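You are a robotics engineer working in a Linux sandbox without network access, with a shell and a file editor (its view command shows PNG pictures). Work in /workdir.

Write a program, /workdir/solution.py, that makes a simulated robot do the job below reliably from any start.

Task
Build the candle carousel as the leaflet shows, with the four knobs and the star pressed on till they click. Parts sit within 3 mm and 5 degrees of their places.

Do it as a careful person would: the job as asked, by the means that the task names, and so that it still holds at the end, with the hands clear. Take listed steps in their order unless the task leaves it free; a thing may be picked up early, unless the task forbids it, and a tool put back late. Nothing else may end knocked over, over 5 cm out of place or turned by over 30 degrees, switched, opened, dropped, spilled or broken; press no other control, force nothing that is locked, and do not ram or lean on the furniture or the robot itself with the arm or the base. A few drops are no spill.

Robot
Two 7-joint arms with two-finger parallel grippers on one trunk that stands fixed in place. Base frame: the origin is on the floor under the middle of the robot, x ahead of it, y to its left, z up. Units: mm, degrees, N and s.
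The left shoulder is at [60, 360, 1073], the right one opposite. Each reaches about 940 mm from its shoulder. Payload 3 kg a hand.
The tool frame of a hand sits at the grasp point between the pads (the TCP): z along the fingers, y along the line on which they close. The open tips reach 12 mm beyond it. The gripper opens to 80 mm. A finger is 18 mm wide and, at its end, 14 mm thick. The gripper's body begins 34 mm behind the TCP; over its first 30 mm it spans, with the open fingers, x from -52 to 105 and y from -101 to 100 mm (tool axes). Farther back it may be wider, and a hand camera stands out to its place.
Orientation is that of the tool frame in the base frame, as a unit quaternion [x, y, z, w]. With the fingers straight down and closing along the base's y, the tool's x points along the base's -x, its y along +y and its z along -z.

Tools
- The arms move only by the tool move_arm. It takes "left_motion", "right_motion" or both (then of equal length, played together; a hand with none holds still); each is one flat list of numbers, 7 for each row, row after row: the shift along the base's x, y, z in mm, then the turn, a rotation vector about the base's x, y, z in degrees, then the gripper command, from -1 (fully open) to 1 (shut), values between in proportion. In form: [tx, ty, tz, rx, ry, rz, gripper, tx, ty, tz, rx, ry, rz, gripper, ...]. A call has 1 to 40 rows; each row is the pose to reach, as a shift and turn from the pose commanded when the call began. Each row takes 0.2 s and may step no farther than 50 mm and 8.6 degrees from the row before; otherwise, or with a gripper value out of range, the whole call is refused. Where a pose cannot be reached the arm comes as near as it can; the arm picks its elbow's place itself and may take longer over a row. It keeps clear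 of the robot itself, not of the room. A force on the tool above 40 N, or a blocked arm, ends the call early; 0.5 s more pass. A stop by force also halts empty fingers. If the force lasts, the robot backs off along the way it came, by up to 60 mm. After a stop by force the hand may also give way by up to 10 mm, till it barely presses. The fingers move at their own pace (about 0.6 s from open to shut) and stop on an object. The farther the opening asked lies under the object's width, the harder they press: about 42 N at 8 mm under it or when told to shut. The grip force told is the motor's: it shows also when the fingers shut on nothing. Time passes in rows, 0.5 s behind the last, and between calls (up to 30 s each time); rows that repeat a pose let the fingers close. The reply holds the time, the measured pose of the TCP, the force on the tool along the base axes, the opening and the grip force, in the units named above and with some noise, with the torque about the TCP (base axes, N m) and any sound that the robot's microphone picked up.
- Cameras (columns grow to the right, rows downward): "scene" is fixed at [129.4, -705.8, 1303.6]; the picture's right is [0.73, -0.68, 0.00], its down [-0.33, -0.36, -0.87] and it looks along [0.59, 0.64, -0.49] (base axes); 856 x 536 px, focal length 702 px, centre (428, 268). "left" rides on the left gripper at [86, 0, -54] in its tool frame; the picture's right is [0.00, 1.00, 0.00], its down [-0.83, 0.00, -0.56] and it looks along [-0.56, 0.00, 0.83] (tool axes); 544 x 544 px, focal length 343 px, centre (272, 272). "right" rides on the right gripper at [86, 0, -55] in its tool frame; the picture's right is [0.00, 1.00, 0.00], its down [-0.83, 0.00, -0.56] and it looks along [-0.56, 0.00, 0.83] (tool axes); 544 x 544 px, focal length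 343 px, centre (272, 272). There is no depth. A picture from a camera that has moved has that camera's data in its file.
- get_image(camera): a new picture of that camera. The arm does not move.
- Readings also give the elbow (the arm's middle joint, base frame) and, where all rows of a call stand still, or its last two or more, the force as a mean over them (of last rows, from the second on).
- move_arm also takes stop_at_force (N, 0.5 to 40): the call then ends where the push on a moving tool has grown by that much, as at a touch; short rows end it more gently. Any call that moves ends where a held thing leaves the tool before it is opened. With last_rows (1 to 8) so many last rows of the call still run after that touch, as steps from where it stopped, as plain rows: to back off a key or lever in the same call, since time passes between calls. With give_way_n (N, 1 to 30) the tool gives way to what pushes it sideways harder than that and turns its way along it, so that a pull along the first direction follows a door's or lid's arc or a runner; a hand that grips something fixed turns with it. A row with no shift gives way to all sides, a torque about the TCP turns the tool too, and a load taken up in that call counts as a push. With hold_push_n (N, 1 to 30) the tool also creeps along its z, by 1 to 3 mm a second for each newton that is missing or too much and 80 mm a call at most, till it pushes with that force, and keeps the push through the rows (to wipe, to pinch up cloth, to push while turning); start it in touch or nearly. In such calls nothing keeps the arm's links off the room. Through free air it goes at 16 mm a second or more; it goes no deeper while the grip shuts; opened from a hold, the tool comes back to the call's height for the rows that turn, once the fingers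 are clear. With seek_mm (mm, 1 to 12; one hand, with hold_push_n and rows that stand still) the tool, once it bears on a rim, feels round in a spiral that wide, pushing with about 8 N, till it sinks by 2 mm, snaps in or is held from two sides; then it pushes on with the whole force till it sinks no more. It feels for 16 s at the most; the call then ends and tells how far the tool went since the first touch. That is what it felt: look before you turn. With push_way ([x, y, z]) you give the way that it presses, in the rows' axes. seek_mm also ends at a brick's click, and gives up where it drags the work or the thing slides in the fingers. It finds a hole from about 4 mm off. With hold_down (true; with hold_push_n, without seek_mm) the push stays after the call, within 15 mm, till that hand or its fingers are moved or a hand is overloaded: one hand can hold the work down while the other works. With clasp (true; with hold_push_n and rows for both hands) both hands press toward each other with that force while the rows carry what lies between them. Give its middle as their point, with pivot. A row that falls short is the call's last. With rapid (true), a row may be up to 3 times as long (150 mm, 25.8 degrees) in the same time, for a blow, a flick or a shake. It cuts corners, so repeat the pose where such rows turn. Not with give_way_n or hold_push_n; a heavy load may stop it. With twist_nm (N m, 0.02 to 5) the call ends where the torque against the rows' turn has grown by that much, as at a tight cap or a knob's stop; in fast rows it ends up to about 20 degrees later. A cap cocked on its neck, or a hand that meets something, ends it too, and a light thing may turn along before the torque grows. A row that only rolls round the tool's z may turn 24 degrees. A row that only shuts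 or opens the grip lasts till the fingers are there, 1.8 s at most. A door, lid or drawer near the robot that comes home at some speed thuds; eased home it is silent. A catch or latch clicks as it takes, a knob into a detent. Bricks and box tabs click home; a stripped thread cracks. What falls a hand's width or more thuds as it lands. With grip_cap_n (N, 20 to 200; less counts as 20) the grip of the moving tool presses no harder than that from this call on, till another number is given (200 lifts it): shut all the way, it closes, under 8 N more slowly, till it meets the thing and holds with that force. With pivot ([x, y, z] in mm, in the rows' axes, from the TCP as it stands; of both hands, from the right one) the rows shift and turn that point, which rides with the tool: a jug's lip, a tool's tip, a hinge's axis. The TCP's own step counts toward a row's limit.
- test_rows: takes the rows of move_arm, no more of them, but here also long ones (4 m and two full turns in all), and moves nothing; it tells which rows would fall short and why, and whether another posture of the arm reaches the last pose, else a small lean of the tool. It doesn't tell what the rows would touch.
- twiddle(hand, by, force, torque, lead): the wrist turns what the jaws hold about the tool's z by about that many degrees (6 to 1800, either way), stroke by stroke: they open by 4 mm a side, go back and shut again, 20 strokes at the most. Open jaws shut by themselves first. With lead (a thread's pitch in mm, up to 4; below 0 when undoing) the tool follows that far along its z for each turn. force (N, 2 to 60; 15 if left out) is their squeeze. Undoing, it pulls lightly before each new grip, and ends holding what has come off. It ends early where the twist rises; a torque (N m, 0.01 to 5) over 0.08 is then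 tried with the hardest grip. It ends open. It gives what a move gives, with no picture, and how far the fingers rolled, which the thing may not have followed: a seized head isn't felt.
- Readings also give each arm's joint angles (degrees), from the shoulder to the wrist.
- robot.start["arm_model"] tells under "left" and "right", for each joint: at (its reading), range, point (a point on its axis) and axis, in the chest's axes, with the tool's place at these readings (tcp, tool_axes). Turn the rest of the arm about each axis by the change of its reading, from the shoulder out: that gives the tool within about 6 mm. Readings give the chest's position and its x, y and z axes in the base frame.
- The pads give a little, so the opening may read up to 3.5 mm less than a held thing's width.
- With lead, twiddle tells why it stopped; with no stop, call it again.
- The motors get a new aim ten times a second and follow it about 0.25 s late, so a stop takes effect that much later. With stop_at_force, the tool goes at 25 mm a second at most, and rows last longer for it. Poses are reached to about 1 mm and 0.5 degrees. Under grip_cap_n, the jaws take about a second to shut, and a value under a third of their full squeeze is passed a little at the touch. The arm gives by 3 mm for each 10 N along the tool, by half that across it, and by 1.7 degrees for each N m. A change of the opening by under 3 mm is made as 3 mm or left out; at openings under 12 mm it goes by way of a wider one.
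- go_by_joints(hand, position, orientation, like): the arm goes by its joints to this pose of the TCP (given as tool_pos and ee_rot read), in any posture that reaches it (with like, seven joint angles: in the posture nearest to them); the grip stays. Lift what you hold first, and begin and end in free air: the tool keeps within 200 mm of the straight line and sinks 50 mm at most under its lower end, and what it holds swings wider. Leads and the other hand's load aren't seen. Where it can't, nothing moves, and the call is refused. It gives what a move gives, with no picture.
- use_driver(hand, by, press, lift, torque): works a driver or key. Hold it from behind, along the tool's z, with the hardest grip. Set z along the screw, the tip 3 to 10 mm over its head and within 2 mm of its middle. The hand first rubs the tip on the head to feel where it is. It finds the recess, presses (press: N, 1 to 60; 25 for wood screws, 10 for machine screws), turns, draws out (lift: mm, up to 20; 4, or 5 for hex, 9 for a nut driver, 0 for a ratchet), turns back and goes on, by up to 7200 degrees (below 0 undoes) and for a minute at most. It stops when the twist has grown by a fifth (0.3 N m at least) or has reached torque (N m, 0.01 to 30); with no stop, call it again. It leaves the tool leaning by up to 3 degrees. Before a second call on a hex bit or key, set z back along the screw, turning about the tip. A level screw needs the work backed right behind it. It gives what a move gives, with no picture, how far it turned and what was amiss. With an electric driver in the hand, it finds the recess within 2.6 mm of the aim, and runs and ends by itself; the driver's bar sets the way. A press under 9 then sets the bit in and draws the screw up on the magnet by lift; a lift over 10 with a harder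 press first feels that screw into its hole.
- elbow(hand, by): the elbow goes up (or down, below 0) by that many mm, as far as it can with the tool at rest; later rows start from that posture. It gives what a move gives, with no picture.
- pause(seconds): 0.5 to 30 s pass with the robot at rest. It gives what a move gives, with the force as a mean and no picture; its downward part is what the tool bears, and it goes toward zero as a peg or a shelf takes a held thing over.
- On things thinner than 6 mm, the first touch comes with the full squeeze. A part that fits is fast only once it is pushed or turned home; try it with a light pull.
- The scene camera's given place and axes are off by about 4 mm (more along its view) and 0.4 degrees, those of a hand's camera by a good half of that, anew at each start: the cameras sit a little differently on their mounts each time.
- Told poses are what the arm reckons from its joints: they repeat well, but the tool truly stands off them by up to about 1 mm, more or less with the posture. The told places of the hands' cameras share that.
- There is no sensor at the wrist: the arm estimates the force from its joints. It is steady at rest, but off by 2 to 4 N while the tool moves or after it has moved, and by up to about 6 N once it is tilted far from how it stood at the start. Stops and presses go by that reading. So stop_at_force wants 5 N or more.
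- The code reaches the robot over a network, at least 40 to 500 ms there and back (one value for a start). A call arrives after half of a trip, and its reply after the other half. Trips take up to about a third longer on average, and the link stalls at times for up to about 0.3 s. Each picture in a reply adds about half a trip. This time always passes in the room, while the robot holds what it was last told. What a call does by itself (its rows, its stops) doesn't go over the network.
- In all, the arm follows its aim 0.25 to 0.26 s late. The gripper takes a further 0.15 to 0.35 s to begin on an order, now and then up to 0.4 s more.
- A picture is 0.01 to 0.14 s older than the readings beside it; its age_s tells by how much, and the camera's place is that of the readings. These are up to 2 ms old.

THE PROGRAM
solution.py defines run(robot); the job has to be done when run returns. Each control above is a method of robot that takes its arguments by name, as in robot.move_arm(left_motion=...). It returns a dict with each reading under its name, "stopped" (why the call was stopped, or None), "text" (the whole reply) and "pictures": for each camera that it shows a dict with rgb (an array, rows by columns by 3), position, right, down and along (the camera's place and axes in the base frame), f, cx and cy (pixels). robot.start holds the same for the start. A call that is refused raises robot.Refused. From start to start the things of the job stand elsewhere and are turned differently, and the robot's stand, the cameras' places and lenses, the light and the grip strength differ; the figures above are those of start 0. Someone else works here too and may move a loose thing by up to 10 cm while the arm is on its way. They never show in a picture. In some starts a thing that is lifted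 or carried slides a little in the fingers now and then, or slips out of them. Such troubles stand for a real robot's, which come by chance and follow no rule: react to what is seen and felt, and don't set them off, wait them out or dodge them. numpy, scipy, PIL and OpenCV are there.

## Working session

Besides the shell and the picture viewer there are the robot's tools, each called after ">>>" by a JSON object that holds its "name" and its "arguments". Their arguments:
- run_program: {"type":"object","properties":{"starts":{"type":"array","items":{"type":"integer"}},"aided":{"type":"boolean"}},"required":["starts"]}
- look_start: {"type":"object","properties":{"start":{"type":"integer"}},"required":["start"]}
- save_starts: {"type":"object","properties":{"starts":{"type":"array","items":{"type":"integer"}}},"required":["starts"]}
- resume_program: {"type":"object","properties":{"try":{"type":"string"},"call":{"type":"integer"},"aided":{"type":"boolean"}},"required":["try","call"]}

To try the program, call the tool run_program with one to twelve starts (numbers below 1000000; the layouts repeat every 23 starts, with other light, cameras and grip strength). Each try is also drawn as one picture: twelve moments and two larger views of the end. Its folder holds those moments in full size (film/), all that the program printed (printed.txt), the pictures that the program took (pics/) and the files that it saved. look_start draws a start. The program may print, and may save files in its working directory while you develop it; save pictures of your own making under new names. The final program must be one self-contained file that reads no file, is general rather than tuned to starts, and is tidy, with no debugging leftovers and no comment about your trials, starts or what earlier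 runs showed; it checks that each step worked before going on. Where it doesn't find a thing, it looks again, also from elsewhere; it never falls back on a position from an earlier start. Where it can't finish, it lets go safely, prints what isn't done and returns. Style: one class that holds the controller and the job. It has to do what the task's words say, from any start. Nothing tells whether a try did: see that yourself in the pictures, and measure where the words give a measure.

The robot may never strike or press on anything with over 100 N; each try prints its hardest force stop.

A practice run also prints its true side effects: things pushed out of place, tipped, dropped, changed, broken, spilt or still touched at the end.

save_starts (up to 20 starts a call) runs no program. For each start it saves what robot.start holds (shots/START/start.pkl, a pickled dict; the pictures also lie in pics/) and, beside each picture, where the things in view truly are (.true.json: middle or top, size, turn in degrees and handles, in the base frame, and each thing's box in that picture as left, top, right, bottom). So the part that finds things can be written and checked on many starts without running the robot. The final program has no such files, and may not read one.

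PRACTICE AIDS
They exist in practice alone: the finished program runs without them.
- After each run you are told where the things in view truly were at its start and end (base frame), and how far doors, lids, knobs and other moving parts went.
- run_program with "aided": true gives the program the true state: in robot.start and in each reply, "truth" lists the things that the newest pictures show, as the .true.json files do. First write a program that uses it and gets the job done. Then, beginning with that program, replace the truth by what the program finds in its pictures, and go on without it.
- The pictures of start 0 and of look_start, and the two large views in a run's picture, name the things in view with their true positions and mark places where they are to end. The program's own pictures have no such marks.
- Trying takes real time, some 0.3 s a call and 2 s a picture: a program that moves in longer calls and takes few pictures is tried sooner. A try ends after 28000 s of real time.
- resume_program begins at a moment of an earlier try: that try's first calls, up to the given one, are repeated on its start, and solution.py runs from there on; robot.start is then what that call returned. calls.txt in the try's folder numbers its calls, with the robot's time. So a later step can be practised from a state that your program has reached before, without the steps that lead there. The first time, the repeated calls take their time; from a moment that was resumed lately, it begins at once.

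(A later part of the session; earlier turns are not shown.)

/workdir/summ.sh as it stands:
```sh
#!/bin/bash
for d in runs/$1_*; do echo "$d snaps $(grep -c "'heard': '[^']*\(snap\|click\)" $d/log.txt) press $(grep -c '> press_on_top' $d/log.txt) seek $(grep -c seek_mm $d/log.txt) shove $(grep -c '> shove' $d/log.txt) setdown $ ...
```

>>> {"name": "run_program", "arguments": {"starts": [47,54,61,65,64,66]}}

```text
start 47: the program ran to its end; ended at 1327 s after 550 calls; force stops 0; side effects: none; picture: runs/037_start47/film.png
truly, at the start (base frame, mm): carousel base middle [711.0, -75.0, 758.0], turned -90.0 degrees; steel spindle middle [833.0, 90.0, 833.0], turned -88.0 degrees; white turntable middle [601.0, 253.0, 767.0], turned 100.0 degrees; fir tree middle [667.0, 166.0, 775.0], turned 41.0 degrees; fir tree middle [535.0, 65.0, 752.0], turned 90.0 degrees; fir tree middle [792.0, 106.0, 775.0], turned 36.0 degrees; turned pillar middle [835.0, -260.0, 814.0], turned -90.0 degrees; turned pillar middle [835.0, -315.0, 814.0], turned -90.0 degrees; turned pillar middle [775.0, -260.0, 814.0], turned -90.0 degrees; turned pillar middle [775.0, -315.0, 814.0], turned -90.0 degrees; red cross brace middle [827.0, -458.0, 762.0], turned 132.0 degrees; little red candle middle [680.0, -270.0, 778.0], turned -90.0 degrees; little red candle middle [680.0, -336.0, 778.0], turned -90.0 degrees; little red candle middle [680.0, -402.0, 778.0], turned -90.0 degrees; little red candle middle [680.0, -468.0, 778.0], turned -90.0 degrees; fan wheel middle [839.0, 297.0, 759.0], turned 50.0 degrees
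truly, at the end (base frame, mm): carousel base middle [640.0, -75.0, 758.0], turned -90.0 degrees; steel spindle middle [640.0, -75.0, 843.0], turned -85.0 degrees; white turntable middle [641.0, -75.0, 795.0], turned 167.0 degrees; fir tree middle [665.0, -97.0, 815.0], turned 118.0 degrees; fir tree middle [609.0, -84.0, 815.0], turned 1.0 degrees; fir tree middle [648.0, -43.0, 815.0], turned -57.0 degrees; turned pillar middle [591.0, -26.0, 824.0], turned -104.0 degrees; turned pillar middle [591.0, -125.0, 824.0], turned -76.0 degrees; turned pillar middle [690.0, -125.0, 824.0], turned -91.0 degrees; turned pillar middle [690.0, -26.0, 824.0], turned 0.0 degrees; red cross brace middle [640.0, -75.0, 877.0], turned 135.0 degrees; little red candle middle [640.0, -156.0, 791.0], turned -46.0 degrees; little red candle middle [641.0, 6.0, 791.0], turned -30.0 degrees; little red candle middle [722.0, -75.0, 791.0], turned -60.0 degrees; little red candle middle [559.0, -75.0, 791.0], turned -60.0 degrees; fan wheel middle [641.0, -74.0, 905.0], turned -19.0 degrees
Hitch: the left arm was stopped on its way
Hitch: the star slipped out of the hand
Hitch: the star slipped out of the hand
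The carousel is built.

start 54: the program ran to its end; ended at 1191 s after 465 calls; force stops 0; side effects: none; picture: runs/037_start54/film.png
truly, at the start (base frame, mm): carousel base middle [691.0, 62.0, 758.0], turned -92.0 degrees; steel spindle middle [810.0, 261.0, 833.0], turned -88.0 degrees; white turntable middle [581.0, 426.0, 768.0], turned 135.0 degrees; fir tree middle [688.0, 185.0, 755.0], turned -11.0 degrees; fir tree middle [584.0, 318.0, 775.0], turned 131.0 degrees; fir tree middle [645.0, 222.0, 775.0], turned 2.0 degrees; turned pillar middle [872.0, -115.0, 814.0], turned -96.0 degrees; turned pillar middle [867.0, -169.0, 814.0], turned -96.0 degrees; turned pillar middle [812.0, -109.0, 814.0], turned -96.0 degrees; turned pillar middle [807.0, -164.0, 814.0], turned -96.0 degrees; red cross brace middle [811.0, -281.0, 764.0], turned -51.0 degrees; little red candle middle [717.0, -110.0, 778.0], turned -96.0 degrees; little red candle middle [710.0, -175.0, 778.0], turned -96.0 degrees; little red candle middle [704.0, -241.0, 778.0], turned -96.0 degrees; little red candle middle [698.0, -307.0, 778.0], turned -96.0 degrees; fan wheel middle [838.0, 447.0, 759.0], turned 110.0 degrees
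truly, at the end (base frame, mm): carousel base middle [640.0, 63.0, 758.0], turned -92.0 degrees; steel spindle middle [640.0, 63.0, 843.0], turned -149.0 degrees; white turntable middle [640.0, 62.0, 795.0], turned -169.0 degrees; fir tree middle [634.0, 94.0, 815.0], turned -18.0 degrees; fir tree middle [616.0, 41.0, 815.0], turned 160.0 degrees; fir tree middle [672.0, 52.0, 815.0], turned 137.0 degrees; turned pillar middle [589.0, 15.0, 824.0], turned -82.0 degrees; turned pillar middle [593.0, 114.0, 824.0], turned -98.0 degrees; turned pillar middle [688.0, 11.0, 824.0], turned -36.0 degrees; turned pillar middle [692.0, 110.0, 824.0], turned -25.0 degrees; red cross brace middle [640.0, 62.0, 877.0], turned -47.0 degrees; little red candle middle [644.0, 143.0, 791.0], turned -52.0 degrees; little red candle middle [637.0, -18.0, 791.0], turned -68.0 degrees; little red candle middle [560.0, 66.0, 791.0], turned -67.0 degrees; little red candle middle [721.0, 59.0, 791.0], turned -69.0 degrees; fan wheel middle [640.0, 63.0, 905.0], turned 44.0 degrees
The carousel is built.

start 61: the program ran to its end; ended at 1323 s after 484 calls; force stops 0; side effects: none; picture: runs/037_start61/film.png
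truly, at the start (base frame, mm): carousel base middle [735.0, 110.0, 758.0], turned -90.0 degrees; steel spindle middle [830.0, 286.0, 833.0], turned -89.0 degrees; white turntable middle [582.0, 506.0, 762.0], turned -58.0 degrees; fir tree middle [603.0, 298.0, 775.0], turned -82.0 degrees; fir tree middle [686.0, 216.0, 756.0], turned -174.0 degrees; fir tree middle [697.0, 355.0, 775.0], turned -4.0 degrees; turned pillar middle [851.0, -62.0, 814.0], turned -87.0 degrees; turned pillar middle [853.0, -117.0, 814.0], turned -87.0 degrees; turned pillar middle [791.0, -65.0, 814.0], turned -87.0 degrees; turned pillar middle [793.0, -120.0, 814.0], turned -87.0 degrees; red cross brace middle [814.0, -236.0, 764.0], turned -42.0 degrees; little red candle middle [696.0, -79.0, 778.0], turned -87.0 degrees; little red candle middle [700.0, -145.0, 778.0], turned -87.0 degrees; little red candle middle [703.0, -211.0, 778.0], turned -87.0 degrees; little red candle middle [706.0, -277.0, 778.0], turned -87.0 degrees; fan wheel middle [828.0, 523.0, 759.0], turned -144.0 degrees
truly, at the end (base frame, mm): carousel base middle [644.0, 105.0, 758.0], turned -90.0 degrees; steel spindle middle [644.0, 106.0, 843.0], turned -136.0 degrees; white turntable middle [644.0, 106.0, 795.0], turned 43.0 degrees; fir tree middle [667.0, 81.0, 815.0], turned -9.0 degrees; fir tree middle [654.0, 137.0, 815.0], turned -154.0 degrees; fir tree middle [612.0, 99.0, 815.0], turned -8.0 degrees; turned pillar middle [594.0, 56.0, 824.0], turned -72.0 degrees; turned pillar middle [594.0, 154.0, 824.0], turned -87.0 degrees; turned pillar middle [693.0, 56.0, 824.0], turned -29.0 degrees; turned pillar middle [694.0, 155.0, 824.0], turned -58.0 degrees; red cross brace middle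 [644.0, 105.0, 877.0], turned -45.0 degrees; little red candle middle [725.0, 105.0, 791.0], turned -11.0 degrees; little red candle middle [644.0, 186.0, 791.0], turned -116.0 degrees; little red candle middle [563.0, 105.0, 791.0], turned -56.0 degrees; little red candle middle [644.0, 24.0, 791.0], turned -42.0 degrees; fan wheel middle [644.0, 105.0, 905.0], turned 144.0 degrees
The carousel is built.

start 65: the program ran to its end; ended at 3132 s after 1155 calls; force stops 0; side effects: none; picture: runs/037_start65/film.png
truly, at the start (base frame, mm): carousel base middle [756.0, 134.0, 758.0], turned -86.0 degrees; steel spindle middle [826.0, 300.0, 833.0], turned -91.0 degrees; white turntable middle [670.0, 481.0, 769.0], turned -32.0 degrees; fir tree middle [835.0, 349.0, 775.0], turned -122.0 degrees; fir tree middle [787.0, 348.0, 775.0], turned 151.0 degrees; fir tree middle [596.0, 242.0, 767.0], turned -54.0 degrees; turned pillar middle [835.0, -60.0, 814.0], turned -90.0 degrees; turned pillar middle [835.0, -115.0, 814.0], turned -90.0 degrees; turned pillar middle [775.0, -60.0, 814.0], turned -90.0 degrees; turned pillar middle [775.0, -115.0, 814.0], turned -90.0 degrees; red cross brace middle [864.0, -276.0, 756.0], turned -73.0 degrees; little red candle middle [680.0, -70.0, 778.0], turned -90.0 degrees; little red candle middle [680.0, -136.0, 778.0], turned -90.0 degrees; little red candle middle [680.0, -202.0, 778.0], turned -90.0 degrees; little red candle middle [680.0, -268.0, 778.0], turned -90.0 degrees; fan wheel middle [851.0, 508.0, 759.0], turned 79.0 degrees
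truly, at the end (base frame, mm): carousel base middle [624.0, 179.0, 758.0], turned -34.0 degrees; steel spindle middle [629.0, 176.0, 844.0], turned -100.0 degrees; white turntable middle [626.0, 178.0, 796.0], turned -1.0 degrees; fir tree middle [627.0, 145.0, 815.0], turned 0.0 degrees; fir tree middle [599.0, 195.0, 818.0], turned 145.0 degrees; fir tree middle [655.0, 194.0, 815.0], turned 151.0 degrees; turned pillar middle [626.0, 87.0, 828.0], turned -23.0 degrees; turned pillar middle [558.0, 170.0, 825.0], turned -22.0 degrees; turned pillar middle [692.0, 197.0, 825.0], turned -51.0 degrees; turned pillar middle [661.0, 135.0, 788.0], turned 93.0 degrees; red cross brace middle [630.0, 175.0, 862.0], turned 2.0 degrees; little red candle middle [669.0, 246.0, 791.0], turned -33.0 degrees; little red candle middle [557.0, 224.0, 791.0], turned -63.0 degrees; little red candle middle [578.0, 112.0, 791.0], turned 0.0 degrees; little red candle middle [691.0, 133.0, 791.0], turned 10.0 degrees; fan wheel middle [852.0, 514.0, 759.0], turned 76.0 degrees
Hitch: the brace is not in its seat
Hitch: the pillar cannot be got at
Hitch: the pillar cannot be got at
Hitch: the pillar is not in its seat
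Hitch: the right arm did not reach its pose
Hitch: the right arm did not reach its pose
Hitch: the right arm did not reach its pose
Hitch: the right arm did not reach its pose
                          ^^^^^^^^^^^^^^^^^^^^^^^^^^^^^^^^^^
KeyError: 'too many hitches'

start 64: the program ran to its end; ended at 1273 s after 495 calls; force stops 0; side effects: none; picture: runs/037_start64/film.png
truly, at the start (base frame, mm): carousel base middle [735.0, 60.0, 758.0], turned -90.0 degrees; steel spindle middle [834.0, 247.0, 833.0], turned -93.0 degrees; white turntable middle [671.0, 457.0, 769.0], turned -169.0 degrees; fir tree middle [785.0, 291.0, 775.0], turned -118.0 degrees; fir tree middle [685.0, 193.0, 767.0], turned 70.0 degrees; fir tree middle [576.0, 278.0, 767.0], turned -168.0 degrees; turned pillar middle [835.0, -110.0, 814.0], turned -90.0 degrees; turned pillar middle [835.0, -165.0, 814.0], turned -90.0 degrees; turned pillar middle [775.0, -110.0, 814.0], turned -90.0 degrees; turned pillar middle [775.0, -165.0, 814.0], turned -90.0 degrees; red cross brace middle [790.0, -282.0, 764.0], turned -45.0 degrees; little red candle middle [680.0, -120.0, 778.0], turned -90.0 degrees; little red candle middle [680.0, -186.0, 778.0], turned -90.0 degrees; little red candle middle [680.0, -252.0, 778.0], turned -90.0 degrees; little red candle middle [680.0, -318.0, 778.0], turned -90.0 degrees; fan wheel middle [855.0, 428.0, 759.0], turned -75.0 degrees
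truly, at the end (base frame, mm): carousel base middle [641.0, 59.0, 758.0], turned -90.0 degrees; steel spindle middle [641.0, 59.0, 843.0], turned -153.0 degrees; white turntable middle [641.0, 59.0, 795.0], turned 79.0 degrees; fir tree middle [630.0, 90.0, 815.0], turned 170.0 degrees; fir tree middle [673.0, 53.0, 815.0], turned -13.0 degrees; fir tree middle [620.0, 33.0, 815.0], turned 152.0 degrees; turned pillar middle [592.0, 9.0, 824.0], turned -90.0 degrees; turned pillar middle [591.0, 108.0, 824.0], turned -89.0 degrees; turned pillar middle [690.0, 10.0, 824.0], turned -14.0 degrees; turned pillar middle [690.0, 109.0, 824.0], turned -74.0 degrees; red cross brace middle [640.0, 59.0, 877.0], turned -44.0 degrees; little red candle middle [722.0, 60.0, 791.0], turned 166.0 degrees; little red candle middle [642.0, -22.0, 791.0], turned -59.0 degrees; little red candle middle [560.0, 58.0, 791.0], turned -60.0 degrees; little red candle middle [641.0, 140.0, 791.0], turned -45.0 degrees; fan wheel middle [641.0, 59.0, 905.0], turned -162.0 degrees
The carousel is built.

start 66: the program ran to its end; ended at 1504 s after 581 calls; force stops 0; side effects: none; picture: runs/037_start66/film.png
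truly, at the start (base frame, mm): carousel base middle [732.0, 104.0, 758.0], turned -95.0 degrees; steel spindle middle [816.0, 278.0, 833.0], turned -91.0 degrees; white turntable middle [589.0, 529.0, 762.0], turned 151.0 degrees; fir tree middle [684.0, 321.0, 775.0], turned 60.0 degrees; fir tree middle [711.0, 251.0, 775.0], turned 139.0 degrees; fir tree middle [580.0, 292.0, 775.0], turned -68.0 degrees; turned pillar middle [835.0, -60.0, 814.0], turned -90.0 degrees; turned pillar middle [835.0, -115.0, 814.0], turned -90.0 degrees; turned pillar middle [775.0, -60.0, 814.0], turned -90.0 degrees; turned pillar middle [775.0, -115.0, 814.0], turned -90.0 degrees; red cross brace middle [864.0, -263.0, 756.0], turned -71.0 degrees; little red candle middle [680.0, -70.0, 778.0], turned -90.0 degrees; little red candle middle [680.0, -136.0, 778.0], turned -90.0 degrees; little red candle middle [680.0, -202.0, 778.0], turned -90.0 degrees; little red candle middle [680.0, -268.0, 778.0], turned -90.0 degrees; fan wheel middle [820.0, 449.0, 759.0], turned -6.0 degrees
truly, at the end (base frame, mm): carousel base middle [641.0, 103.0, 758.0], turned -96.0 degrees; steel spindle middle [640.0, 103.0, 843.0], turned -157.0 degrees; white turntable middle [641.0, 103.0, 795.0], turned 13.0 degrees; fir tree middle [665.0, 125.0, 815.0], turned -79.0 degrees; fir tree middle [609.0, 112.0, 815.0], turned 167.0 degrees; fir tree middle [648.0, 71.0, 815.0], turned -38.0 degrees; turned pillar middle [586.0, 59.0, 824.0], turned -61.0 degrees; turned pillar middle [597.0, 157.0, 824.0], turned -104.0 degrees; turned pillar middle [695.0, 147.0, 824.0], turned -120.0 degrees; turned pillar middle [685.0, 49.0, 824.0], turned -17.0 degrees; red cross brace middle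 [641.0, 103.0, 877.0], turned -51.0 degrees; little red candle middle [722.0, 94.0, 791.0], turned -96.0 degrees; little red candle middle [649.0, 183.0, 791.0], turned -107.0 degrees; little red candle middle [633.0, 22.0, 791.0], turned -64.0 degrees; little red candle middle [560.0, 111.0, 791.0], turned -51.0 degrees; fan wheel middle [640.0, 103.0, 905.0], turned -26.0 degrees
Hitch: the turntable cannot be got at
Hitch: the fan does not go on
The carousel is built.
```

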